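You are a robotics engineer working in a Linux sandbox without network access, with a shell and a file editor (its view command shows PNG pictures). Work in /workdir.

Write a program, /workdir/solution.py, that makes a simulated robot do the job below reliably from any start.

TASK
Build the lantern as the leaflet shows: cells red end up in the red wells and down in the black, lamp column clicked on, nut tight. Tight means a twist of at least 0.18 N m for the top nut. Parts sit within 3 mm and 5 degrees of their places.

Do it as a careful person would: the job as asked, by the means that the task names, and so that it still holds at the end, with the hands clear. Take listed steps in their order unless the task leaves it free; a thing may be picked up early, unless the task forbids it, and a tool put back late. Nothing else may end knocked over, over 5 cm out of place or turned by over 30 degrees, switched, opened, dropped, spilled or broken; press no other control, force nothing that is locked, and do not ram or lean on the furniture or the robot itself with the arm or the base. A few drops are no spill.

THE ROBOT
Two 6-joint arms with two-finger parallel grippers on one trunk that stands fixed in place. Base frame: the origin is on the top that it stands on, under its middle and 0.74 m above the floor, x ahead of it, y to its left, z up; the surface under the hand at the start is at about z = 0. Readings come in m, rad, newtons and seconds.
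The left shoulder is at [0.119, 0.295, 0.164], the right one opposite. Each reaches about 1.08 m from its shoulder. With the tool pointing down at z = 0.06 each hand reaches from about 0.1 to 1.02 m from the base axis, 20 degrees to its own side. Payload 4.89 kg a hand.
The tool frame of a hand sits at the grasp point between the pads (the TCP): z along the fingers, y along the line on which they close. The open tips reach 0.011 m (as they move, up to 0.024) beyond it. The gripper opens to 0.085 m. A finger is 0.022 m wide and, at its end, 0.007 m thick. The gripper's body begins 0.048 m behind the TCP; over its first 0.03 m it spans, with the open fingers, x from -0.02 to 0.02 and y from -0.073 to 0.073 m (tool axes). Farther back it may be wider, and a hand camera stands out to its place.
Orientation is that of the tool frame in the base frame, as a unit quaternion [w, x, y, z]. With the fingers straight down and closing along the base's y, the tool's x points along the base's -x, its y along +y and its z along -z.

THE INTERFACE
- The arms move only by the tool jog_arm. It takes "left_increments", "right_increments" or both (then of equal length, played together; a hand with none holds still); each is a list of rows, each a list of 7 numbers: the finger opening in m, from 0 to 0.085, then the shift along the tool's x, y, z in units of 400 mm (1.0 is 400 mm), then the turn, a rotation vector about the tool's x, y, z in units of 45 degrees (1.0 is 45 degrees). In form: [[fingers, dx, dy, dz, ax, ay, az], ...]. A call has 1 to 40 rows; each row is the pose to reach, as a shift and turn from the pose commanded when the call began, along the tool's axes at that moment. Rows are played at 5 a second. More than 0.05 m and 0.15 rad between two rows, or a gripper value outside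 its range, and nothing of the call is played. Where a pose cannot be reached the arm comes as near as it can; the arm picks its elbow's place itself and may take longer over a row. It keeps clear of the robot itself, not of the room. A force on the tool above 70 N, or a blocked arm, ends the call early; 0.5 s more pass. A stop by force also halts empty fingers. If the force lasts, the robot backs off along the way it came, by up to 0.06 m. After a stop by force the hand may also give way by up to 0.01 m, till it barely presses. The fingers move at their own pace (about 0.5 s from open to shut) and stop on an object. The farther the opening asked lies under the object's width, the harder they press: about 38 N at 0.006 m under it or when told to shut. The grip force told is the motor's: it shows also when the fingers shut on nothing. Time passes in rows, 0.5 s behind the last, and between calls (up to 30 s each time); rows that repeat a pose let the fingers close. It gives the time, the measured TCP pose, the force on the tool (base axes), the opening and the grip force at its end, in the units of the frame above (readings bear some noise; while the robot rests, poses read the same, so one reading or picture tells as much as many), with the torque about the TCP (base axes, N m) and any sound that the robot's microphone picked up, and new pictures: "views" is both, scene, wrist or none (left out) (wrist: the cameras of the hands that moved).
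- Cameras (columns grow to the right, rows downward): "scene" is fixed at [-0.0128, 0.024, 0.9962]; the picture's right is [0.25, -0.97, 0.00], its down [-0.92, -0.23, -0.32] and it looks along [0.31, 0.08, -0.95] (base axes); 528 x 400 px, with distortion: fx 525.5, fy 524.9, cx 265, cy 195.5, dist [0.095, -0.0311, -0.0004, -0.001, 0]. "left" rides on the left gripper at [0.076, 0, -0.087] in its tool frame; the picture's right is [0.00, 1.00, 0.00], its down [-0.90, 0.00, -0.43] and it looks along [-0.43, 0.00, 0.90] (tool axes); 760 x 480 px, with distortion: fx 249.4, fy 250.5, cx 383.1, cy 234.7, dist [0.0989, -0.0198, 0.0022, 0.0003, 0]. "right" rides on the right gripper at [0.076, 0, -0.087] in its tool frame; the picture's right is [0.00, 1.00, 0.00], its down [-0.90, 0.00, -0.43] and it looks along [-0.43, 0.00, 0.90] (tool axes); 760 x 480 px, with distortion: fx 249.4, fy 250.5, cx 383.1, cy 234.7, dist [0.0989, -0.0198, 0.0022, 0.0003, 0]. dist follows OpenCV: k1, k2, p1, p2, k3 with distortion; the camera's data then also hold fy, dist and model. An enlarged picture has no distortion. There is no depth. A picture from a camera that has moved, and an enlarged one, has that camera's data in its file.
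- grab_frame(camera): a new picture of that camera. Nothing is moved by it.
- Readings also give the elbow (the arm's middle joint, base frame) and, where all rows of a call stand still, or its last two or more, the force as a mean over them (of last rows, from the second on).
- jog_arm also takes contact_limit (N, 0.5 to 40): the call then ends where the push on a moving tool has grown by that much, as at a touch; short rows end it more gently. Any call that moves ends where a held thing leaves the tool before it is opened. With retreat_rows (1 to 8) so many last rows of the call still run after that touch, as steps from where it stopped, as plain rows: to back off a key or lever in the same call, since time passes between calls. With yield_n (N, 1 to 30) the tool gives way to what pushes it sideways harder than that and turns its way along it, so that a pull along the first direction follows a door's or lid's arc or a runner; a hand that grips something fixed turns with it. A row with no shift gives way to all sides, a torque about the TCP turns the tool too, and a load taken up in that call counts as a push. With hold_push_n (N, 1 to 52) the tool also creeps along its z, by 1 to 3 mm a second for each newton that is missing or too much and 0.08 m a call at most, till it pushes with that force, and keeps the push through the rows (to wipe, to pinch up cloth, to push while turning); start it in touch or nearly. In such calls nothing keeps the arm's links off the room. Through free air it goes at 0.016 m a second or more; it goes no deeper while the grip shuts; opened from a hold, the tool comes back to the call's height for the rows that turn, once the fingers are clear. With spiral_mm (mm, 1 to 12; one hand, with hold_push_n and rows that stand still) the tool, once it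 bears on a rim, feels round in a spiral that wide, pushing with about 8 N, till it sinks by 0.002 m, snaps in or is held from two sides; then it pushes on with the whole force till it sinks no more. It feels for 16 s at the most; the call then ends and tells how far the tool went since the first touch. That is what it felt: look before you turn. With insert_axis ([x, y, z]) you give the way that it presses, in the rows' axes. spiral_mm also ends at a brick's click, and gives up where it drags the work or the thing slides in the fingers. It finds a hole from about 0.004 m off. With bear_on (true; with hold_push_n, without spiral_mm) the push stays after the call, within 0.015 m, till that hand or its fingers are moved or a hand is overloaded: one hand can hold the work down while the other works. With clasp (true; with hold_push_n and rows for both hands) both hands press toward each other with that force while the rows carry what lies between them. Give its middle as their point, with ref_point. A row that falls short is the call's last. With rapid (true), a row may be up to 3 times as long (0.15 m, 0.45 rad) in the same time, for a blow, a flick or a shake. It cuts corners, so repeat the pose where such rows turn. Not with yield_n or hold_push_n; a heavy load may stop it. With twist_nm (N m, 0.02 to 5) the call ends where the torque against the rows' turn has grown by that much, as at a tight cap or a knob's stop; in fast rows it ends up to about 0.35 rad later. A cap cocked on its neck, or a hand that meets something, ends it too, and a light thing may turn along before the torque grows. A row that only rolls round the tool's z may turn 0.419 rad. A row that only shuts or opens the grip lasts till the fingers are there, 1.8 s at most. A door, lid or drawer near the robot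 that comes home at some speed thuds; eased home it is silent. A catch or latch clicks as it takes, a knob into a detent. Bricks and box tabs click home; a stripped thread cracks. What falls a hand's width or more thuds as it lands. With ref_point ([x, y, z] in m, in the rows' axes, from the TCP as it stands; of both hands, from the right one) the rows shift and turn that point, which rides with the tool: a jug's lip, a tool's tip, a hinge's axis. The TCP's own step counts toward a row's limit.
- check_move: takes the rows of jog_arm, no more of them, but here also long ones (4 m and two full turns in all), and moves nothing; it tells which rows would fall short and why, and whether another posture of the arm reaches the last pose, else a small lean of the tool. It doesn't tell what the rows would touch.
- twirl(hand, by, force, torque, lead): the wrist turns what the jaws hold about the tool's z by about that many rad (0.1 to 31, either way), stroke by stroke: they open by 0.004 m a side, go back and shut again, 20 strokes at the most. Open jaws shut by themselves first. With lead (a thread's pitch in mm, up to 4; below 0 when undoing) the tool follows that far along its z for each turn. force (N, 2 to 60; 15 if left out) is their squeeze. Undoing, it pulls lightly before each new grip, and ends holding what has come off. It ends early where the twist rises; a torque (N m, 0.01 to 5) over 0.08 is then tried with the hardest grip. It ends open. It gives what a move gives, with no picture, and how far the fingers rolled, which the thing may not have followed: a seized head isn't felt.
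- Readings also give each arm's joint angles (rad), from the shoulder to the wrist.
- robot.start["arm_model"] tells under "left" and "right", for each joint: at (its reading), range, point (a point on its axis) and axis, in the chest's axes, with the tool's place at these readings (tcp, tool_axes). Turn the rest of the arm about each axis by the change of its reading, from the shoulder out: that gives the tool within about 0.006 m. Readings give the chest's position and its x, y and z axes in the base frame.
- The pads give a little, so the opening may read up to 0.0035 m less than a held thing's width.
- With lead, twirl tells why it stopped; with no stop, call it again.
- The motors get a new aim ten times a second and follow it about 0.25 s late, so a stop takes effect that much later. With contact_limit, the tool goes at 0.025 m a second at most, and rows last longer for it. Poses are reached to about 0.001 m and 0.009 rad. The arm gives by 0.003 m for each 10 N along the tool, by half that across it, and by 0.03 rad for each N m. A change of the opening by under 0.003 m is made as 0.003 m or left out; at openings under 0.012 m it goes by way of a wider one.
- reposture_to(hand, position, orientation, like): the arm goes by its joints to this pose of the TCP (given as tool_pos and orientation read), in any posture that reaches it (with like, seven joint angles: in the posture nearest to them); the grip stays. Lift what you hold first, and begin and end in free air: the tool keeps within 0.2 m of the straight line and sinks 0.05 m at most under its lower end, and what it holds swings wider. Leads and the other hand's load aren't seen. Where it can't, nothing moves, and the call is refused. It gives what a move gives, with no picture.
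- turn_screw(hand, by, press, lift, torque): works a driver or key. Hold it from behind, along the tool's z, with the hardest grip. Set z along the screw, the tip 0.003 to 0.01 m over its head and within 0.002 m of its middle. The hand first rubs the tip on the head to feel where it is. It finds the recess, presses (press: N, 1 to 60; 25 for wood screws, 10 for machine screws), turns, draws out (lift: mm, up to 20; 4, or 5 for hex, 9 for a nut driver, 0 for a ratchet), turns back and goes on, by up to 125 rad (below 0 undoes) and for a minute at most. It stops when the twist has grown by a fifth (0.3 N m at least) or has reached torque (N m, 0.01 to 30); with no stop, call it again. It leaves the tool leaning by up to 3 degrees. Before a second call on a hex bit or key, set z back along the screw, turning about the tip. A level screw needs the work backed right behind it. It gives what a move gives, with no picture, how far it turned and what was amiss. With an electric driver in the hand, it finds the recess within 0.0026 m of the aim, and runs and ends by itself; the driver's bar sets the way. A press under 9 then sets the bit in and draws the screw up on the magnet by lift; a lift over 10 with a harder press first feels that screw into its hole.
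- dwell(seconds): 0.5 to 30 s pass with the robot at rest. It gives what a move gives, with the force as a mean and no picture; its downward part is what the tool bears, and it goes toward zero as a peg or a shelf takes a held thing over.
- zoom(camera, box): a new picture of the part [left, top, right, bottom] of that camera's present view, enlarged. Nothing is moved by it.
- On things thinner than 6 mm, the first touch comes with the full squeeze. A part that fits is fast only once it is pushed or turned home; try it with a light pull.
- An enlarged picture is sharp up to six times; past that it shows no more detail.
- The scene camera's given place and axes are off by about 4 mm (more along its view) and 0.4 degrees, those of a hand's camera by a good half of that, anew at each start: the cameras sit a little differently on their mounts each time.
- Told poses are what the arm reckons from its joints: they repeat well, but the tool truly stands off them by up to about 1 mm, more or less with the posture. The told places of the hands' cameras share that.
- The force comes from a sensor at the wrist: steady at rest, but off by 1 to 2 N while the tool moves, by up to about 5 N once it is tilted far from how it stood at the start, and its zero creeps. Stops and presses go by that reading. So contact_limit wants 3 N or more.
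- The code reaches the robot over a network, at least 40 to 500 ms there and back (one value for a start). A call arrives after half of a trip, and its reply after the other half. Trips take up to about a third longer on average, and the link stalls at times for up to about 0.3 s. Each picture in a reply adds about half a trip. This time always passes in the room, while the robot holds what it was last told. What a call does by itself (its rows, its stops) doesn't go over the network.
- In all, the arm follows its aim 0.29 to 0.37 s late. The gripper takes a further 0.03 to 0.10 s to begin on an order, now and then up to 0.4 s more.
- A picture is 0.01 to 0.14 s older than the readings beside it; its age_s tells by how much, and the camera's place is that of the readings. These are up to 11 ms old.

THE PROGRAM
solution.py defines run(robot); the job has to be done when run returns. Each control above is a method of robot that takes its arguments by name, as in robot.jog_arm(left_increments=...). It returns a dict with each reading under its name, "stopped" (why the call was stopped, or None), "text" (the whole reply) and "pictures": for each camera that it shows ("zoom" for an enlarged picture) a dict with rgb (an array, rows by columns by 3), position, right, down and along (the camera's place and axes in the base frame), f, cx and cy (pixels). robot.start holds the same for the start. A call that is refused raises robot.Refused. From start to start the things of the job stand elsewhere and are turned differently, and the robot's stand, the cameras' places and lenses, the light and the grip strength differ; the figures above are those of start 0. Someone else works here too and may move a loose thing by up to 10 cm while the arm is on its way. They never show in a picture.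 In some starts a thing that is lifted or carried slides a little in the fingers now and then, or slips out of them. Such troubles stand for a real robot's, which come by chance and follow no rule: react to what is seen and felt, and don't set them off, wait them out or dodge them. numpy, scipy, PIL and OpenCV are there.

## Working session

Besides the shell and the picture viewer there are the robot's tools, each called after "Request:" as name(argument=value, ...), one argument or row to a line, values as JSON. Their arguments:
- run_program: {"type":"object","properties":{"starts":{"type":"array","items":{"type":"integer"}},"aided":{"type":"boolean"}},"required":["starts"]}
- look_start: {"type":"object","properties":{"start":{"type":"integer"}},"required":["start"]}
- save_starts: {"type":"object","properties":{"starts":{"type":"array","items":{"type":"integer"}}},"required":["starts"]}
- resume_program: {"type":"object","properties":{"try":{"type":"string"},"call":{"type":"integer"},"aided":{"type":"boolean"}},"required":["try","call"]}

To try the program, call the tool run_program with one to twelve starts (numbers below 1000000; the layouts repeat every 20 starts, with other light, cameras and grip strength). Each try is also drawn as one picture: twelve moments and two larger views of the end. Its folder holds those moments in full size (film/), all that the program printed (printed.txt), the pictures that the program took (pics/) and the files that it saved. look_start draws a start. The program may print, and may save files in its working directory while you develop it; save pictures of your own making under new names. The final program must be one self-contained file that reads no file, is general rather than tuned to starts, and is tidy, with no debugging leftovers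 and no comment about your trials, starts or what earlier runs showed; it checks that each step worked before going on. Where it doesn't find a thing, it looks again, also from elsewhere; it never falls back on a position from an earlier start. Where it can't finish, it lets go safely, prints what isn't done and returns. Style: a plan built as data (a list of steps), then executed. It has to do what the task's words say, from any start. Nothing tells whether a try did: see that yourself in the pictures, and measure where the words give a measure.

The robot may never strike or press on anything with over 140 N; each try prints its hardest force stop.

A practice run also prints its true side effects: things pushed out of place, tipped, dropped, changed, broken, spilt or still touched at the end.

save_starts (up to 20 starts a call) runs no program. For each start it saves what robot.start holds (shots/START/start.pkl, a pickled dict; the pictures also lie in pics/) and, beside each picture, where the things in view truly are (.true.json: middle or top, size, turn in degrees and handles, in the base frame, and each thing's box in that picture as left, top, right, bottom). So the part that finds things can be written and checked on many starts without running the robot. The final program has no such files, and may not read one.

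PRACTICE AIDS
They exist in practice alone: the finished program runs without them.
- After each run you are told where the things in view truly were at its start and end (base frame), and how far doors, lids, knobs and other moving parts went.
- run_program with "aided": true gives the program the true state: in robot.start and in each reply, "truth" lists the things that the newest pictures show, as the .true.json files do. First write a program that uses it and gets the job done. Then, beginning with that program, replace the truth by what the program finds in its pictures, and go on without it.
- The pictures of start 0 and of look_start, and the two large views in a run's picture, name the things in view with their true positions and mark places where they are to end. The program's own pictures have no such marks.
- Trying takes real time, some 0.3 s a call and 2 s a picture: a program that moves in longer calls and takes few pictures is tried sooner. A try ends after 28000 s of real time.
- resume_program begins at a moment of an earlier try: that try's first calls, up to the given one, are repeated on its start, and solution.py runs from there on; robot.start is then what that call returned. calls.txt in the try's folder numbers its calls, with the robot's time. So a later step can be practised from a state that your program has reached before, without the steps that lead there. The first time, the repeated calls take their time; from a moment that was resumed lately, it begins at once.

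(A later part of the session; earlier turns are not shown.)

Request:
run_program(
  starts=[200,201,203,206,207,210,211,212,217,218],
)

```text
start 200: the program ran to its end; ended at 850 s after 479 calls; force stops 0; side effects: none; picture: runs/033_start200/film.png
truly, at the start (base frame, m): lantern base middle [0.258, 0.071, 0.091], turned -7.0 degrees; lantern cell middle [0.21, 0.335, 0.031], turned 180.0 degrees; lantern cell middle [0.21, 0.275, 0.031], turned 180.0 degrees; lantern cell middle [0.27, 0.335, 0.031], turned 180.0 degrees; lantern cell middle [0.27, 0.275, 0.031], turned 180.0 degrees; cell cover middle [0.237, -0.092, 0.032], turned 180.0 degrees; reflector cone middle [0.24, 0.22, 0.014], turned 180.0 degrees; lantern globe middle [0.235, -0.215, 0.044], turned 180.0 degrees; lantern hood middle [0.361, -0.13, 0.022], turned 180.0 degrees; lamp column middle [0.33, 0.335, 0.026], turned 180.0 degrees; top nut middle [0.33, 0.235, 0.014], turned 180.0 degrees; lantern leaflet middle [0.579, 0.132, 0.133], turned -82.0 degrees; blue shorts middle [0.371, 0.591, 0.034], its own corners (two of the hem, then the upper outer ends) [[0.382, 0.637, 0.001], [0.252, 0.628, 0.001], [0.253, 0.523, 0.005], [0.401, 0.498, 0.002]], the middle of its top edge [0.295, 0.571, 0.001], 18% lying open; globe tray middle [0.295, -0.15, 0.007], turned -90.0 degrees; cell tray middle [0.27, 0.28, 0.007], turned -90.0 degrees
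truly, at the end (base frame, m): lantern base middle [0.258, 0.07, 0.091], turned -9.0 degrees; lantern cell middle [0.275, 0.045, 0.038], turned 71.0 degrees; lantern cell middle [0.234, 0.053, 0.037], turned 119.0 degrees; lantern cell middle [0.241, 0.093, 0.037], turned -175.0 degrees; cell cover middle [0.257, 0.069, 0.06], turned -154.0 degrees; lantern globe middle [0.257, 0.07, 0.105], turned -166.0 degrees; lantern hood middle [0.257, 0.07, 0.152], turned 176.0 degrees; lamp column middle [0.257, 0.069, 0.106], turned -138.0 degrees; top nut middle [0.258, 0.07, 0.175], turned 157.0 degrees
The nut is tight at 0.29 N m.

start 201: the program ran to its end; ended at 866 s after 503 calls; force stops 0; side effects: none; picture: runs/033_start201/film.png
truly, at the start (base frame, m): lantern base middle [0.31, -0.072, 0.091], turned 55.0 degrees; lantern cell middle [0.212, 0.181, 0.031], turned 179.0 degrees; lantern cell middle [0.21, 0.121, 0.031], turned 179.0 degrees; lantern cell middle [0.272, 0.18, 0.031], turned 179.0 degrees; lantern cell middle [0.27, 0.12, 0.031], turned 179.0 degrees; cell cover middle [0.237, -0.242, 0.032], turned 180.0 degrees; reflector cone middle [0.239, 0.066, 0.014], turned 179.0 degrees; lantern globe middle [0.235, -0.365, 0.044], turned 180.0 degrees; lantern hood middle [0.361, -0.28, 0.022], turned 180.0 degrees; lamp column middle [0.332, 0.179, 0.026], turned 179.0 degrees; top nut middle [0.33, 0.079, 0.014], turned 179.0 degrees; lantern leaflet middle [0.567, -0.165, 0.133], turned -94.0 degrees; blue shorts middle [0.371, 0.441, 0.034], its own corners (two of the hem, then the upper outer ends) [[0.381, 0.487, 0.001], [0.252, 0.478, 0.001], [0.253, 0.373, 0.005], [0.401, 0.348, 0.002]], the middle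 of its top edge [0.295, 0.421, 0.001], 18% lying open; cell tray middle [0.271, 0.125, 0.007], turned -91.0 degrees; globe tray middle [0.295, -0.3, 0.007], turned -90.0 degrees
truly, at the end (base frame, m): lantern base middle [0.311, -0.073, 0.091], turned 47.0 degrees; cell cover middle [0.311, -0.073, 0.06], turned -172.0 degrees; lantern globe middle [0.31, -0.073, 0.105], turned -171.0 degrees; lantern hood middle [0.311, -0.073, 0.152], turned 172.0 degrees; lamp column middle [0.311, -0.073, 0.106], turned 156.0 degrees; top nut middle [0.311, -0.073, 0.175], turned 130.0 degrees
cell into the first red well, red end up: the cell is not where it was
The nut is tight at 0.30 N m.

start 203: the program ran to its end; ended at 933 s after 488 calls; force stops 0; side effects: none; picture: runs/033_start203/film.png
truly, at the start (base frame, m): lantern base middle [0.315, 0.022, 0.091], turned 73.0 degrees; lantern cell middle [0.258, 0.279, 0.031], turned -180.0 degrees; lantern cell middle [0.258, 0.219, 0.031], turned -180.0 degrees; lantern cell middle [0.318, 0.279, 0.031], turned -180.0 degrees; lantern cell middle [0.318, 0.219, 0.031], turned -180.0 degrees; cell cover middle [0.287, -0.142, 0.032], turned 180.0 degrees; reflector cone middle [0.288, 0.164, 0.014], turned -180.0 degrees; lantern globe middle [0.285, -0.265, 0.044], turned 180.0 degrees; lantern hood middle [0.411, -0.18, 0.022], turned 180.0 degrees; lamp column middle [0.378, 0.279, 0.026], turned -180.0 degrees; top nut middle [0.378, 0.179, 0.014], turned -180.0 degrees; lantern leaflet middle [0.631, 0.078, 0.133], turned -102.0 degrees; blue shorts middle [0.421, 0.541, 0.034], its own corners (two of the hem, then the upper outer ends) [[0.431, 0.587, 0.001], [0.302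, 0.578, 0.001], [0.303, 0.473, 0.005], [0.451, 0.448, 0.002]], the middle of its top edge [0.345, 0.521, 0.001], 18% lying open; globe tray middle [0.345, -0.2, 0.007], turned -90.0 degrees; cell tray middle [0.318, 0.224, 0.007], turned -90.0 degrees
truly, at the end (base frame, m): lantern base middle [0.316, 0.022, 0.091], turned 73.0 degrees; cell cover middle [0.317, 0.022, 0.06], turned -166.0 degrees; lantern globe middle [0.317, 0.022, 0.105], turned -165.0 degrees; lantern hood middle [0.317, 0.023, 0.152], turned -169.0 degrees; lamp column middle [0.317, 0.022, 0.106], turned -151.0 degrees; top nut middle [0.316, 0.022, 0.175], turned 148.0 degrees
cover over the cells: the cover is not where it was
The nut is tight at 0.29 N m.

start 206: the program ran to its end; ended at 935 s after 511 calls; force stops 0; side effects: none; picture: runs/033_start206/film.png
truly, at the start (base frame, m): lantern base middle [0.252, 0.087, 0.091], turned -83.0 degrees; lantern cell middle [0.21, 0.335, 0.031], turned 180.0 degrees; lantern cell middle [0.21, 0.275, 0.031], turned 180.0 degrees; lantern cell middle [0.27, 0.335, 0.031], turned 180.0 degrees; lantern cell middle [0.27, 0.275, 0.031], turned 180.0 degrees; cell cover middle [0.237, -0.092, 0.032], turned 180.0 degrees; reflector cone middle [0.24, 0.22, 0.014], turned 180.0 degrees; lantern globe middle [0.235, -0.215, 0.044], turned 180.0 degrees; lantern hood middle [0.361, -0.13, 0.022], turned 180.0 degrees; lamp column middle [0.33, 0.335, 0.026], turned 180.0 degrees; top nut middle [0.33, 0.235, 0.014], turned 180.0 degrees; lantern leaflet middle [0.581, 0.09, 0.133], turned -99.0 degrees; blue shorts middle [0.371, 0.591, 0.034], its own corners (two of the hem, then the upper outer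 ends) [[0.382, 0.637, 0.001], [0.252, 0.628, 0.001], [0.253, 0.523, 0.005], [0.401, 0.498, 0.002]], the middle of its top edge [0.295, 0.571, 0.001], 18% lying open; globe tray middle [0.295, -0.15, 0.007], turned -90.0 degrees; cell tray middle [0.27, 0.28, 0.007], turned -90.0 degrees
truly, at the end (base frame, m): lantern base middle [0.257, 0.087, 0.091], turned -91.0 degrees; lantern cell middle [0.277, 0.107, 0.037], turned -150.0 degrees; lantern cell middle [0.237, 0.107, 0.037], turned 135.0 degrees; lantern cell middle [0.237, 0.066, 0.037], turned -103.0 degrees; cell cover middle [0.256, 0.087, 0.06], turned 179.0 degrees; lantern globe middle [0.256, 0.088, 0.105], turned -172.0 degrees; lantern hood middle [0.257, 0.087, 0.152], turned 173.0 degrees; lamp column middle [0.256, 0.087, 0.106], turned 93.0 degrees; top nut middle [0.257, 0.087, 0.175], turned 157.0 degrees
lamp column clicked on: the lamp column is not where it was
The nut is tight at 0.36 N m.

start 207: the program ran to its end; ended at 834 s after 514 calls; force stops 1, the hardest at 160 N; side effects: none; picture: runs/033_start207/film.png
truly, at the start (base frame, m): lantern base middle [0.349, 0.033, 0.091], turned 70.0 degrees; lantern cell middle [0.26, 0.285, 0.031], turned -180.0 degrees; lantern cell middle [0.26, 0.225, 0.031], turned -180.0 degrees; lantern cell middle [0.32, 0.285, 0.031], turned -180.0 degrees; lantern cell middle [0.32, 0.225, 0.031], turned -180.0 degrees; cell cover middle [0.287, -0.142, 0.032], turned 180.0 degrees; reflector cone middle [0.29, 0.17, 0.014], turned -180.0 degrees; lantern globe middle [0.285, -0.265, 0.044], turned 180.0 degrees; lantern hood middle [0.411, -0.18, 0.022], turned 180.0 degrees; lamp column middle [0.38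, 0.285, 0.026], turned -180.0 degrees; top nut middle [0.38, 0.185, 0.014], turned -180.0 degrees; blue shorts middle [0.421, 0.541, 0.034], its own corners (two of the hem, then the upper outer ends) [[0.431, 0.587, 0.001], [0.302, 0.578, 0.001], [0.303, 0.474, 0.005], [0.451, 0.448, 0.002]], the middle of its top edge [0.345, 0.521, 0.001], 18% lying open; lantern leaflet middle [0.621, 0.135, 0.133], turned -82.0 degrees; globe tray middle [0.345, -0.2, 0.007], turned -90.0 degrees
truly, at the end (base frame, m): lantern base middle [0.35, 0.032, 0.091], turned 66.0 degrees; lantern cell middle [0.324, 0.022, 0.037], turned 9.0 degrees; lantern cell middle [0.378, 0.043, 0.037], turned 154.0 degrees; cell cover middle [0.351, 0.032, 0.06], turned -162.0 degrees; reflector cone middle [0.35, 0.032, 0.134], turned 179.0 degrees; lantern globe middle [0.351, 0.032, 0.105], turned -175.0 degrees; lantern hood middle [0.35, 0.033, 0.152], turned -166.0 degrees; lamp column middle [0.351, 0.032, 0.106], turned -149.0 degrees; top nut middle [0.35, 0.032, 0.175], turned 149.0 degrees
The nut is tight at 0.29 N m.

start 210: the program ran to its end; ended at 859 s after 484 calls; force stops 0; side effects: none; picture: runs/033_start210/film.png
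truly, at the start (base frame, m): lantern base middle [0.239, 0.023, 0.091], turned 93.0 degrees; lantern cell middle [0.26, 0.285, 0.031], turned 180.0 degrees; lantern cell middle [0.26, 0.225, 0.031], turned 180.0 degrees; lantern cell middle [0.32, 0.285, 0.031], turned 180.0 degrees; lantern cell middle [0.32, 0.225, 0.031], turned 180.0 degrees; cell cover middle [0.287, -0.142, 0.032], turned 180.0 degrees; reflector cone middle [0.29, 0.17, 0.014], turned 180.0 degrees; lantern globe middle [0.285, -0.265, 0.044], turned 180.0 degrees; lantern hood middle [0.411, -0.18, 0.022], turned 180.0 degrees; lamp column middle [0.38, 0.285, 0.026], turned 180.0 degrees; top nut middle [0.38, 0.185, 0.014], turned 180.0 degrees; lantern leaflet middle [0.62, 0.047, 0.133], turned -89.0 degrees; blue shorts middle [0.421, 0.541, 0.034], its own corners (two of the hem, then the upper outer ends) [[0.431, 0.587, 0.001], [0.302, 0.578, 0.001], [0.303, 0.473, 0.005], [0.451, 0.448, 0.002]], the middle of its top edge [0.345, 0.521, 0.001], 18% lying open; globe tray middle [0.345, -0.2, 0.007], turned -90.0 degrees; cell tray middle [0.32, 0.23, 0.007], turned -90.0 degrees
truly, at the end (base frame, m): lantern base middle [0.237, 0.022, 0.091], turned 92.0 degrees; lantern cell middle [0.258, 0.002, 0.037], turned -156.0 degrees; lantern cell middle [0.217, 0.001, 0.037], turned -89.0 degrees; cell cover middle [0.237, 0.022, 0.06], turned -166.0 degrees; lantern hood middle [0.237, 0.021, 0.152], turned 178.0 degrees; lamp column middle [0.237, 0.022, 0.106], turned 164.0 degrees; top nut middle [0.237, 0.022, 0.175], turned 137.0 degrees
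cell into the first red well, red end up: the cell is not where it was
The nut is tight at 0.30 N m.

start 211: the program ran to its end; ended at 921 s after 486 calls; force stops 0; side effects: none; picture: runs/033_start211/film.png
truly, at the start (base frame, m): lantern base middle [0.311, -0.009, 0.091], turned 120.0 degrees; lantern cell middle [0.21, 0.235, 0.031], turned 180.0 degrees; lantern cell middle [0.21, 0.175, 0.031], turned 180.0 degrees; lantern cell middle [0.27, 0.235, 0.031], turned 180.0 degrees; lantern cell middle [0.27, 0.175, 0.031], turned 180.0 degrees; cell cover middle [0.234, -0.195, 0.032], turned -177.0 degrees; reflector cone middle [0.24, 0.12, 0.014], turned 180.0 degrees; lantern globe middle [0.238, -0.318, 0.044], turned -177.0 degrees; lantern hood middle [0.36, -0.227, 0.022], turned -177.0 degrees; lamp column middle [0.33, 0.235, 0.026], turned 180.0 degrees; top nut middle [0.33, 0.135, 0.014], turned 180.0 degrees; lantern leaflet middle [0.582, -0.071, 0.133], turned -102.0 degrees; blue shorts middle [0.371, 0.491, 0.034], its own corners (two of the hem, then the upper outer ends) [[0.381, 0.537, 0.001], [0.252, 0.528, 0.001], [0.253, 0.423, 0.005], [0.401, 0.398, 0.002]], the middle of its top edge [0.295, 0.471, 0.001], 18% lying open; globe tray middle [0.295, -0.25, 0.007], turned -87.0 degrees
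truly, at the end (base frame, m): lantern base middle [0.309, -0.009, 0.091], turned 119.0 degrees; cell cover middle [0.309, -0.009, 0.06], turned -160.0 degrees; lantern globe middle [0.309, -0.008, 0.105], turned -171.0 degrees; lantern hood middle [0.309, -0.009, 0.152], turned -166.0 degrees; lamp column middle [0.309, -0.009, 0.106], turned 178.0 degrees; top nut middle [0.309, -0.009, 0.175], turned 136.0 degrees
The nut is tight at 0.30 N m.

start 212: the program ran to its end; ended at 1076 s after 501 calls; force stops 0; side effects: none; picture: runs/033_start212/film.png
truly, at the start (base frame, m): lantern base middle [0.278, 0.079, 0.091], turned 149.0 degrees; lantern cell middle [0.209, 0.329, 0.031], turned -180.0 degrees; lantern cell middle [0.209, 0.269, 0.031], turned -180.0 degrees; lantern cell middle [0.269, 0.329, 0.031], turned -180.0 degrees; lantern cell middle [0.269, 0.269, 0.031], turned -180.0 degrees; cell cover middle [0.232, -0.102, 0.032], turned 180.0 degrees; reflector cone middle [0.239, 0.214, 0.014], turned -180.0 degrees; lantern globe middle [0.23, -0.225, 0.044], turned 180.0 degrees; lantern hood middle [0.356, -0.14, 0.022], turned 180.0 degrees; lamp column middle [0.329, 0.329, 0.026], turned -180.0 degrees; top nut middle [0.329, 0.229, 0.014], turned -180.0 degrees; lantern leaflet middle [0.567, -0.004, 0.133], turned -80.0 degrees; blue shorts middle [0.371, 0.591, 0.034], its own corners (two of the hem, then the upper outer ends) [[0.382, 0.637, 0.001], [0.252, 0.628, 0.001], [0.253, 0.523, 0.005], [0.401, 0.498, 0.002]], the middle of its top edge [0.295, 0.571, 0.001], 18% lying open; globe tray middle [0.29, -0.16, 0.007], turned -90.0 degrees; cell tray middle [0.269, 0.274, 0.007], turned -90.0 degrees
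truly, at the end (base frame, m): lantern base middle [0.277, 0.078, 0.091], turned 147.0 degrees; cell cover middle [0.277, 0.078, 0.06], turned -169.0 degrees; lantern globe middle [0.277, 0.078, 0.105], turned -174.0 degrees; lantern hood middle [0.277, 0.079, 0.152], turned 177.0 degrees; lamp column middle [0.277, 0.078, 0.106], turned -150.0 degrees; top nut middle [0.277, 0.078, 0.175], turned 149.0 degrees
The nut is tight at 0.30 N m.

start 217: the program ran to its end; ended at 1039 s after 534 calls; force stops 0; side effects: none; picture: runs/033_start217/film.png
truly, at the start (base frame, m): lantern base middle [0.233, 0.031, 0.091], turned -81.0 degrees; lantern cell middle [0.266, 0.291, 0.031], turned 174.0 degrees; lantern cell middle [0.26, 0.232, 0.031], turned 174.0 degrees; lantern cell middle [0.326, 0.285, 0.031], turned 174.0 degrees; lantern cell middle [0.32, 0.226, 0.031], turned 174.0 degrees; cell cover middle [0.287, -0.142, 0.032], turned 180.0 degrees; reflector cone middle [0.284, 0.174, 0.014], turned 174.0 degrees; lantern globe middle [0.285, -0.265, 0.044], turned 180.0 degrees; lantern hood middle [0.411, -0.18, 0.022], turned 180.0 degrees; lamp column middle [0.385, 0.279, 0.026], turned 174.0 degrees; top nut middle [0.375, 0.18, 0.014], turned 174.0 degrees; blue shorts middle [0.421, 0.541, 0.034], its own corners (two of the hem, then the upper outer ends) [[0.431, 0.587, 0.001], [0.302, 0.578, 0.001], [0.303, 0.473, 0.005], [0.451, 0.448, 0.002]], the middle of its top edge [0.345, 0.521, 0.001], 18% lying open; lantern leaflet middle [0.638, 0.055, 0.133], turned -85.0 degrees; globe tray middle [0.345, -0.2, 0.007], turned -90.0 degrees; cell tray middle [0.32, 0.231, 0.007], turned -96.0 degrees
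truly, at the end (base frame, m): lantern base middle [0.234, 0.033, 0.091], turned -81.0 degrees; lantern cell middle [0.258, 0.016, 0.037], turned -119.0 degrees; lantern cell middle [0.21, 0.05, 0.037], turned 161.0 degrees; lantern cell middle [0.252, 0.056, 0.037], turned 104.0 degrees; lantern cell middle [0.217, 0.008, 0.037], turned -18.0 degrees; cell cover middle [0.234, 0.033, 0.06], turned -178.0 degrees; reflector cone middle [0.234, 0.033, 0.134], turned 174.0 degrees; lantern globe middle [0.235, 0.033, 0.105], turned -167.0 degrees; lantern hood middle [0.235, 0.032, 0.152], turned 173.0 degrees; lamp column middle [0.234, 0.033, 0.106], turned 174.0 degrees; top nut middle [0.234, 0.033, 0.175], turned 139.0 degrees
cell into the first red well, red end up: the cell slipped out of the right hand
cell into the second black well, red end down: the cell slipped out of the right hand
hood on the globe: the hood slipped out of the left hand
The nut is tight at 0.29 N m.

start 218: the program ran to its end; ended at 963 s after 516 calls; force stops 0; side effects: none; picture: runs/033_start218/film.png
truly, at the start (base frame, m): lantern cell middle [0.21, 0.235, 0.031], turned 180.0 degrees; lantern cell middle [0.21, 0.175, 0.031], turned 180.0 degrees; lantern cell middle [0.27, 0.235, 0.031], turned 180.0 degrees; lantern cell middle [0.27, 0.175, 0.031], turned 180.0 degrees; cell cover middle [0.237, -0.192, 0.032], turned 180.0 degrees; reflector cone middle [0.24, 0.12, 0.014], turned 180.0 degrees; lantern globe middle [0.235, -0.315, 0.044], turned 180.0 degrees; lantern hood middle [0.361, -0.23, 0.022], turned 180.0 degrees; lamp column middle [0.33, 0.235, 0.026], turned 180.0 degrees; top nut middle [0.33, 0.135, 0.014], turned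 180.0 degrees; lantern leaflet middle [0.556, -0.112, 0.133], turned -96.0 degrees; globe tray middle [0.295, -0.25, 0.007], turned -90.0 degrees; blue shorts middle [0.371, 0.491, 0.034], its own corners (two of the hem, then the upper outer ends) [[0.381, 0.537, 0.001], [0.252, 0.528, 0.001], [0.253, 0.423, 0.005], [0.401, 0.398, 0.002]], the middle of its top edge [0.295, 0.471, 0.001], 18% lying open
truly, at the end (base frame, m): lantern base middle [0.292, -0.03, 0.091], turned 175.0 degrees; cell cover middle [0.291, -0.03, 0.06], turned -142.0 degrees; lantern globe middle [0.291, -0.03, 0.105], turned -166.0 degrees; lantern hood middle [0.291, -0.03, 0.152], turned 177.0 degrees; lamp column middle [0.291, -0.03, 0.106], turned -171.0 degrees; top nut middle [0.292, -0.03, 0.175], turned 154.0 degrees
cell into the second black well, red end down: the cell is not where it was
The nut is tight at 0.29 N m.
```

```bash
cd /workdir; cat runs/033_start207/printed.txt; ls runs/033_start207 runs/033_start207/film; grep -v -E "^[0-9]+ [0-9.]+ s (jog_arm|zoom)$" runs/033_start207/calls.txt | head -20; wc -l runs/033_start207/calls.txt
```

```text
The nut is tight at 0.29 N m.
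runs/033_start207:
calls.txt
film
film.png
pics
printed.txt
solution.py

runs/033_start207/film:
00_0s.png
01_44s.png
02_84s.png
03_109s.png
04_135s.png
05_172s.png
06_244s.png
07_304s.png
08_376s.png
09_465s.png
10_701s.png
11_834s.png
483 701.3 s twirl
484 764.6 s twirl
485 798.3 s twirl
514 runs/033_start207/calls.txt
```

View /workdir/runs/033_start207/film.png

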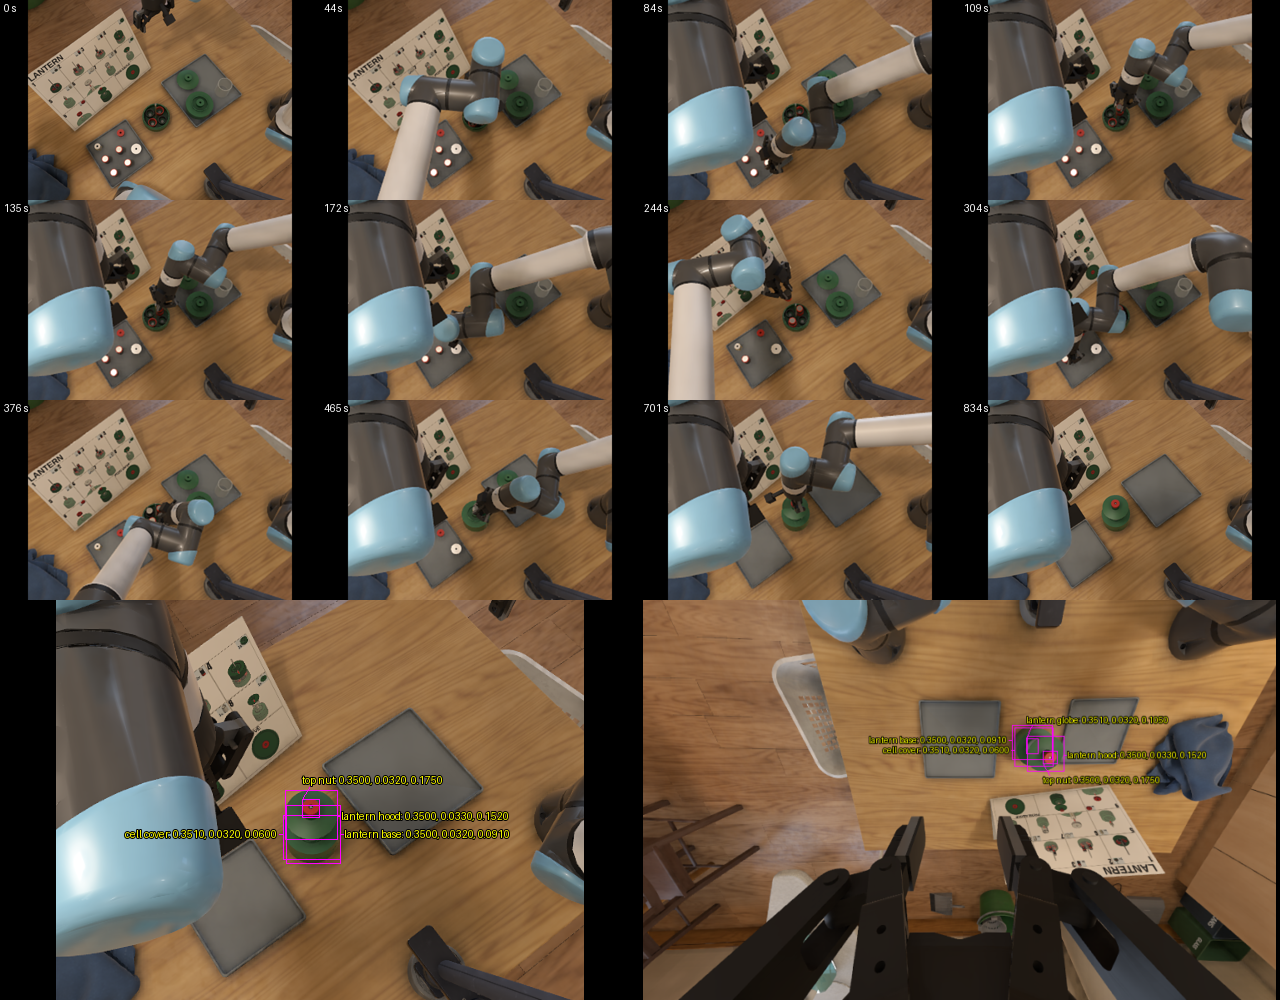

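```bash
cd /workdir; ls; ls runs/033_start207; cat runs/033_start207/printed.txt; head -30 runs/033_start207/calls.txt
```

```text
__pycache__
build.sh
cal15.pkl
dev
m.png
m0.png
m1.png
m2.png
mont.py
pics
runs
shots
solution.py
src
src_v0
start0
calls.txt
film
film.png
pics
printed.txt
solution.py
The nut is tight at 0.29 N m.
1 0.9 s jog_arm
2 1.9 s jog_arm
3 4.8 s jog_arm
4 7.8 s jog_arm
5 7.8 s zoom
6 7.9 s zoom
7 10.2 s zoom
8 10.3 s zoom
9 10.4 s zoom
10 10.5 s zoom
11 10.6 s zoom
12 10.7 s zoom
13 10.8 s zoom
14 11.0 s zoom
15 30.8 s jog_arm
16 30.8 s zoom
17 34.5 s jog_arm
18 34.6 s zoom
19 37.7 s jog_arm
20 37.8 s zoom
21 43.6 s jog_arm
22 46.4 s jog_arm
23 46.5 s zoom
24 49.8 s jog_arm
25 49.9 s zoom
26 52.7 s jog_arm
27 55.8 s jog_arm
28 55.9 s zoom
29 60.2 s jog_arm
30 60.2 s zoom
```

```bash
cd /workdir; cat src/40_arm.py
```

```text
# ---------------------------------------------------------------- one arm: moving, gripping, looking

CAMERA_PLACE = vec(0.076, 0, -0.087)
CAMERA_AXES = np.array([[0, -0.903, -0.43], [1, 0, 0], [0, -0.43, 0.903]])
PARKED = vec(0.35, -0.2, 0.95, 0.75, np.pi / 2, 0.35)   # joint angles: the hand high over the bench, looking down
TRAVEL_MARGIN = 0.012
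TOUCH = 4.0             # N
SIDE_GIVE = 0.00012     # m/N


class NoWay(Trouble):
    """The arm cannot get there."""


class Arm:
    def __init__(self, bench, name):
        self.bench, self.robot, self.name = bench, bench.robot, name
        start = self.robot.start
        self.kinematics = Kinematics(start["arm_model"][name], start["chest position"])
        self.lens = start["pictures"][name]
        self.mount = np.zeros(6)    # shift and turn of the camera from its told place
        self.opening = WIDE_OPEN
        self.load, self.grasp, self.span = None, None, 0.0  # what the hand holds, its pose in the tool frame, its width
        self.take_readings(start)

    def take_readings(self, reply):
        w, x, y, z = reply[self.name + "_orientation"]
        self.pose = Pose(vec(*reply[self.name + "_tool_pos"]), Rotation.from_quat([x, y, z, w]).as_matrix())
        self.posture = vec(*reply[self.name + "_joint angles"])[JOINTS]
        self.gap = reply[self.name + "_finger_gap"]
        self.force = vec(*reply[self.name + "_contact_force"])
        self.torque = vec(*reply[self.name + "_torque"])
        self.bench.heard.append(reply.get("heard") or "")
        if self.load:
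            self.load.pose = self.pose @ self.grasp
        return reply

    def holding(self, pose):
        """The tool's pose that gives the load this pose."""
        return pose @ self.grasp.inverse()

    # ---- where the arm can go

    def hand(self):
        """Balls in the tool frame that cover the hand and its load."""
        load = [self.load.part.balls(self.grasp)] if self.load else []
        return np.vstack([palm_balls(self.gap), finger_balls(self.gap), *load])

    def body(self, posture):
        return np.concatenate(self.kinematics.balls(posture[None], self.hand()), 1)[0]

    def solve(self, poses):
        return self.kinematics.inverse(np.array([pose.p for pose in poses]), np.array([pose.R for pose in poses]))

    def clearance(self, postures, room, hand):
        """The arm's least distance from the room and from itself in each posture; -1 where there is no posture."""
        gaps, real = np.full(len(postures), -1.0), ~np.isnan(postures).any(1)
        if real.any():
            trunk, forearm, end = self.kinematics.balls(postures[real], hand)
            moving = np.concatenate([trunk[:, 5:], forearm, end], 1)
            gaps[real] = np.min([room.gaps(moving), ball_gaps(end, trunk), ball_gaps(end[:, 9:], forearm)], 0)
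        return gaps

    def merit(self, options, room, gap):
        """From 0 to 1: how much room the arm and its joints have in all the poses of each option, with this opening."""
        poses = [pose for option in options for pose in option]
        postures, limits = self.solve(poses), self.kinematics.limits
        ease = np.nan_to_num(np.minimum(postures - limits[:, 0], limits[:, 1] - postures).min(1))
        arm_room = self.clearance(postures, room, palm_balls(gap))
        fingers = finger_balls(gap)
        finger_room = room.gaps(np.array([placed(fingers, pose) for pose in poses])) + 0.001
        merits = np.sqrt(np.clip([ease / 0.4, arm_room / 0.025, finger_room / 0.01], 0, 1))
        merits[0] *= 1 - 0.02 * abs(np.nan_to_num(postures[:, 5]))
        return merits.reshape(3, len(options), -1).min(2).prod(0)

    def stretch(self, a, b, straight):
        """Closely spaced postures from a to b: in step by the joints, or with the tool on a straight line."""
        (start, end), _ = self.kinematics.forward(np.array([a, b]))
        share = np.linspace(0, 1, 2 + int(max(norm(end - start) / 0.008, abs(b - a).max() / 0.03)))[:, None]
        postures = a + share * (b - a)
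        if straight:
            postures = self.kinematics.inverse(start + share * (end - start), self.kinematics.forward(postures)[1])
        return postures if abs(np.diff(postures, axis=0)).max() < 0.15 else None

    def detours(self, goal):
        """Lists of poses to go by, the lowest and shortest first."""
        yield []
        here = self.pose
        for height in max(here.p[2], goal.p[2]) + vec(0, 0.03, 0.06, 0.1, 0.15, 0.22):
            above = [Pose(vec(*pose.p[:2], height), pose.R) for pose in (here, goal)]
            yield from (above[:1], above[1:], above)
        chance = np.random.default_rng(0)
        for _ in range(300):
            ends = [pose.shifted(chance.uniform(0, 0.15) * unit(UP - chance.uniform(0, 3) * pose.axis)) for pose in (here, goal)]
            middle = Pose(chance.uniform([0.25, -0.4, 0.15], [0.5, 0.4, 0.5]), attitude(chance.uniform(-180, 180)))
            yield [via for via in (ends[0], middle, ends[1]) if chance.random() < 0.75]

    def route(self, goal):
        """Legs of closely spaced poses that lead to the goal, clear of everything."""
        room, hand = self.bench.room(self), self.hand()
        ends = self.clearance(np.vstack([self.posture, self.solve([goal])]), room, hand)
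        if ends[1] < 0:
            raise NoWay(f"the {self.name} arm has no room where it should go")

        def clear(postures):
            """The margin holds all the way, except near and straight above an end that has less room itself."""
            p, R = self.kinematics.forward(postures)
            away = [norm((p - end.p) * [1, 1, 0.1], axis=1) + 0.05 * norm(R - end.R, axis=(1, 2)) for end in (self.pose, goal)]
            wanted = np.minimum(TRAVEL_MARGIN, (ends - 0.001 + 0.1 * np.transpose(away)).min(1))
            return (self.clearance(postures, room, hand) >= wanted).all()

        def free(postures):
            return postures is not None and clear(postures[::8]) and clear(postures)

        for vias in self.detours(goal):
            stops = np.vstack([self.posture, self.solve(vias + [goal])])
            if not clear(stops):
                continue
            legs = []
            for a, b in zip(stops, stops[1:]):
                legs.append(next(filter(free, (self.stretch(a, b, straight) for straight in (True, False))), None))
                if legs[-1] is None:
                    break
            else:
                return [[Pose(p, R) for p, R in zip(*self.kinematics.forward(leg[1:]))] for leg in legs]
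        raise NoWay(f"the {self.name} arm finds no free way")

    # ---- moving

    def jog(self, poses, **options):
        rows = [[self.opening, *(self.pose.to_local(pose.p) / 0.4), *(rotvec_of(self.pose.R.T @ pose.R) / (np.pi / 4))]
                for pose in poses]
        reply = self.take_readings(self.robot.jog_arm(**{self.name + "_increments": np.array(rows).tolist()}, **options))
        if self.load and self.gap < self.span - 0.0045:
            lost, self.load = self.load, None
            lost.pose = None
            raise Trouble(f"the {lost.part.name} slipped out of the {self.name} hand")
        return reply

    def travel(self, goal):
        """Goes to a pose by a free way, in rows as long as suits the load."""
        stride, swing = (0.026, 0.10) if self.load else (0.044, 0.13)
        legs, rows = self.route(goal), [self.pose]
        for leg in legs:
            for pose, following in zip(leg, leg[1:]):
                if norm(following.p - rows[-1].p) > stride or norm(rotvec_of(rows[-1].R.T @ following.R)) > swing:
                    rows.append(pose)
            rows += [goal] if leg is legs[-1] else [leg[-1]] * 2
        rows = rows[1:]
        while rows:
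            count = 1
            while count < min(40, len(rows)) and norm(rotvec_of(self.pose.R.T @ rows[count].R)) < 2.9:
                count += 1
            reply = self.jog(rows[:count])
            if reply["stopped"] or norm(self.pose.p - rows[count - 1].p) > 0.005:
                raise Trouble(f"the {self.name} arm was held up on its way: {reply['stopped']}")
            rows = rows[count:]

    def park(self):
        if abs(self.posture - PARKED).max() > 0.05:
            (p,), (R,) = self.kinematics.forward(PARKED[None])
            self.travel(Pose(p, R))

    def line(self, goal, stride=0.02, **options):
        """Goes straight to a pose close by. Tells whether it got there without being stopped."""
        start, spin = self.pose, rotvec_of(goal.R @ self.pose.R.T)
        count = int(np.clip(np.ceil(max(norm(goal.p - start.p) / stride, norm(spin) / 0.08)), 1, 40))
        shares = np.arange(1, count + 1) / count
        rows = [Pose(start.p + share * (goal.p - start.p), turn(share * spin) @ start.R) for share in shares]
        return not self.jog(rows, **options)["stopped"]

    def feel(self, goal, force=TOUCH):
        """Goes slowly to a pose close by, until it touches something. Tells whether it got there."""
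        return self.line(goal, stride=0.004, contact_limit=force)

    def bear(self, depth, force, over=None):
        """Goes down by depth, or until it pushes with this force. It keeps over a given point, or else gives way to the sides.

        Gives the shift that takes the push off.
        """
        lowest, aim, zero, push = self.pose.p[2] - depth, self.pose.p, self.force, np.zeros(3)
        free = True
        for _ in range(60):
            left = self.pose.p[2] - lowest
            if left < 0.0005 or push[2] > force - 1:
                break
            if free and left > 0.008:
                self.feel(self.pose.shifted(-left * UP))
                aim, free = self.pose.p, False
            else:
                aside = SIDE_GIVE * push if over is None else 0.7 * (over - self.pose.p) + 0.3 * SIDE_GIVE * push
                step = aside * [1, 1, 0] - min(left + 0.001, 0.005, 0.0007 + 0.00025 * (force - push[2])) * UP
                self.line(self.pose.shifted(step))
                aim, free = aim + step, self.force[2] - zero[2] < TOUCH / 2
            push = self.force - zero
        return self.pose.p - aim

    def sink(self, depth, force, over=None):
        """Bears down and takes the push off again. Gives the height that the tool got to."""
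        relief = self.bear(depth, force, over)
        height = self.pose.p[2]
        self.line(self.pose.shifted(relief))
        return height

    def feel_round(self, force):
        """Feels in a small spiral for the way down, pushing with this force."""
        self.jog([self.pose] * 2, spiral_mm=4, hold_push_n=force, insert_axis=(-self.pose.R[2]).tolist())

    def twirl(self, angle, pitch, torque):
        """Turns what lies between the fingers, stroke by stroke, and ends open. Tells whether the twist stopped it."""
        reply = self.take_readings(self.robot.twirl(hand=self.name, by=angle, lead=1000 * pitch, torque=torque))
        self.opening = self.gap
        return "twist" in (reply["stopped"] or "")

    def settle(self, goal, within=0.0004):
        """Goes to a pose close by and works off the play in the joints by small corrections."""
        for _ in range(5):
            if norm((goal.p - self.pose.p) * [1, 1, 0.4]) < within and norm(rotvec_of(goal.R @ self.pose.R.T)) < 0.008:
                return
            if not self.line(goal):
                raise Trouble(f"the {self.name} hand met something")

    def set_fingers(self, opening):
        self.opening = float(np.clip(opening, 0, WIDE_OPEN))
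        self.jog([self.pose] * 2)

    # ---- looking

    def look(self, point, radius):
        """An enlarged picture that holds the ball of this radius round the point."""
        lens, size = self.lens, vec(*self.lens["rgb"].shape[1::-1])
        corners = (self.pose.to_local(point + radius * unit(grid([X, Y, UP], 1, 1) + 1e-9)) - CAMERA_PLACE) @ CAMERA_AXES
        flat = corners[:, :2] / np.maximum(corners[:, 2:], 0.02)
        square = np.minimum((flat ** 2).sum(1, keepdims=True), 3)
        pixels = flat * (1 + lens["dist"][0] * square + lens["dist"][1] * square ** 2) * lens["f"] + [lens["cx"], lens["cy"]]
        low, high = pixels.min(0), pixels.max(0)
        half = size / 2 * np.clip(((high - low) / size).max(), 1 / 6, 0.99)
        middle = np.clip((low + high) / 2, half, size - half)
        reply = self.robot.zoom(camera=self.name, box=[*(middle - half).tolist(), *(middle + half).tolist()])
        own = np.vstack([palm_balls(self.gap)[4:], finger_balls(self.gap)])
        return View(reply["pictures"]["zoom"], self.mount, placed(own, self.pose))


def viewpoint(target, facing, lean, distance, slope):
    """The tool pose whose camera sees the target from this distance, along a line this many degrees off the vertical."""
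    R = attitude(facing, lean)
    sight = np.sin(np.radians(slope)) * heading(facing) - np.cos(np.radians(slope)) * UP
    return Pose(target - distance * sight - R @ CAMERA_PLACE, R)
```

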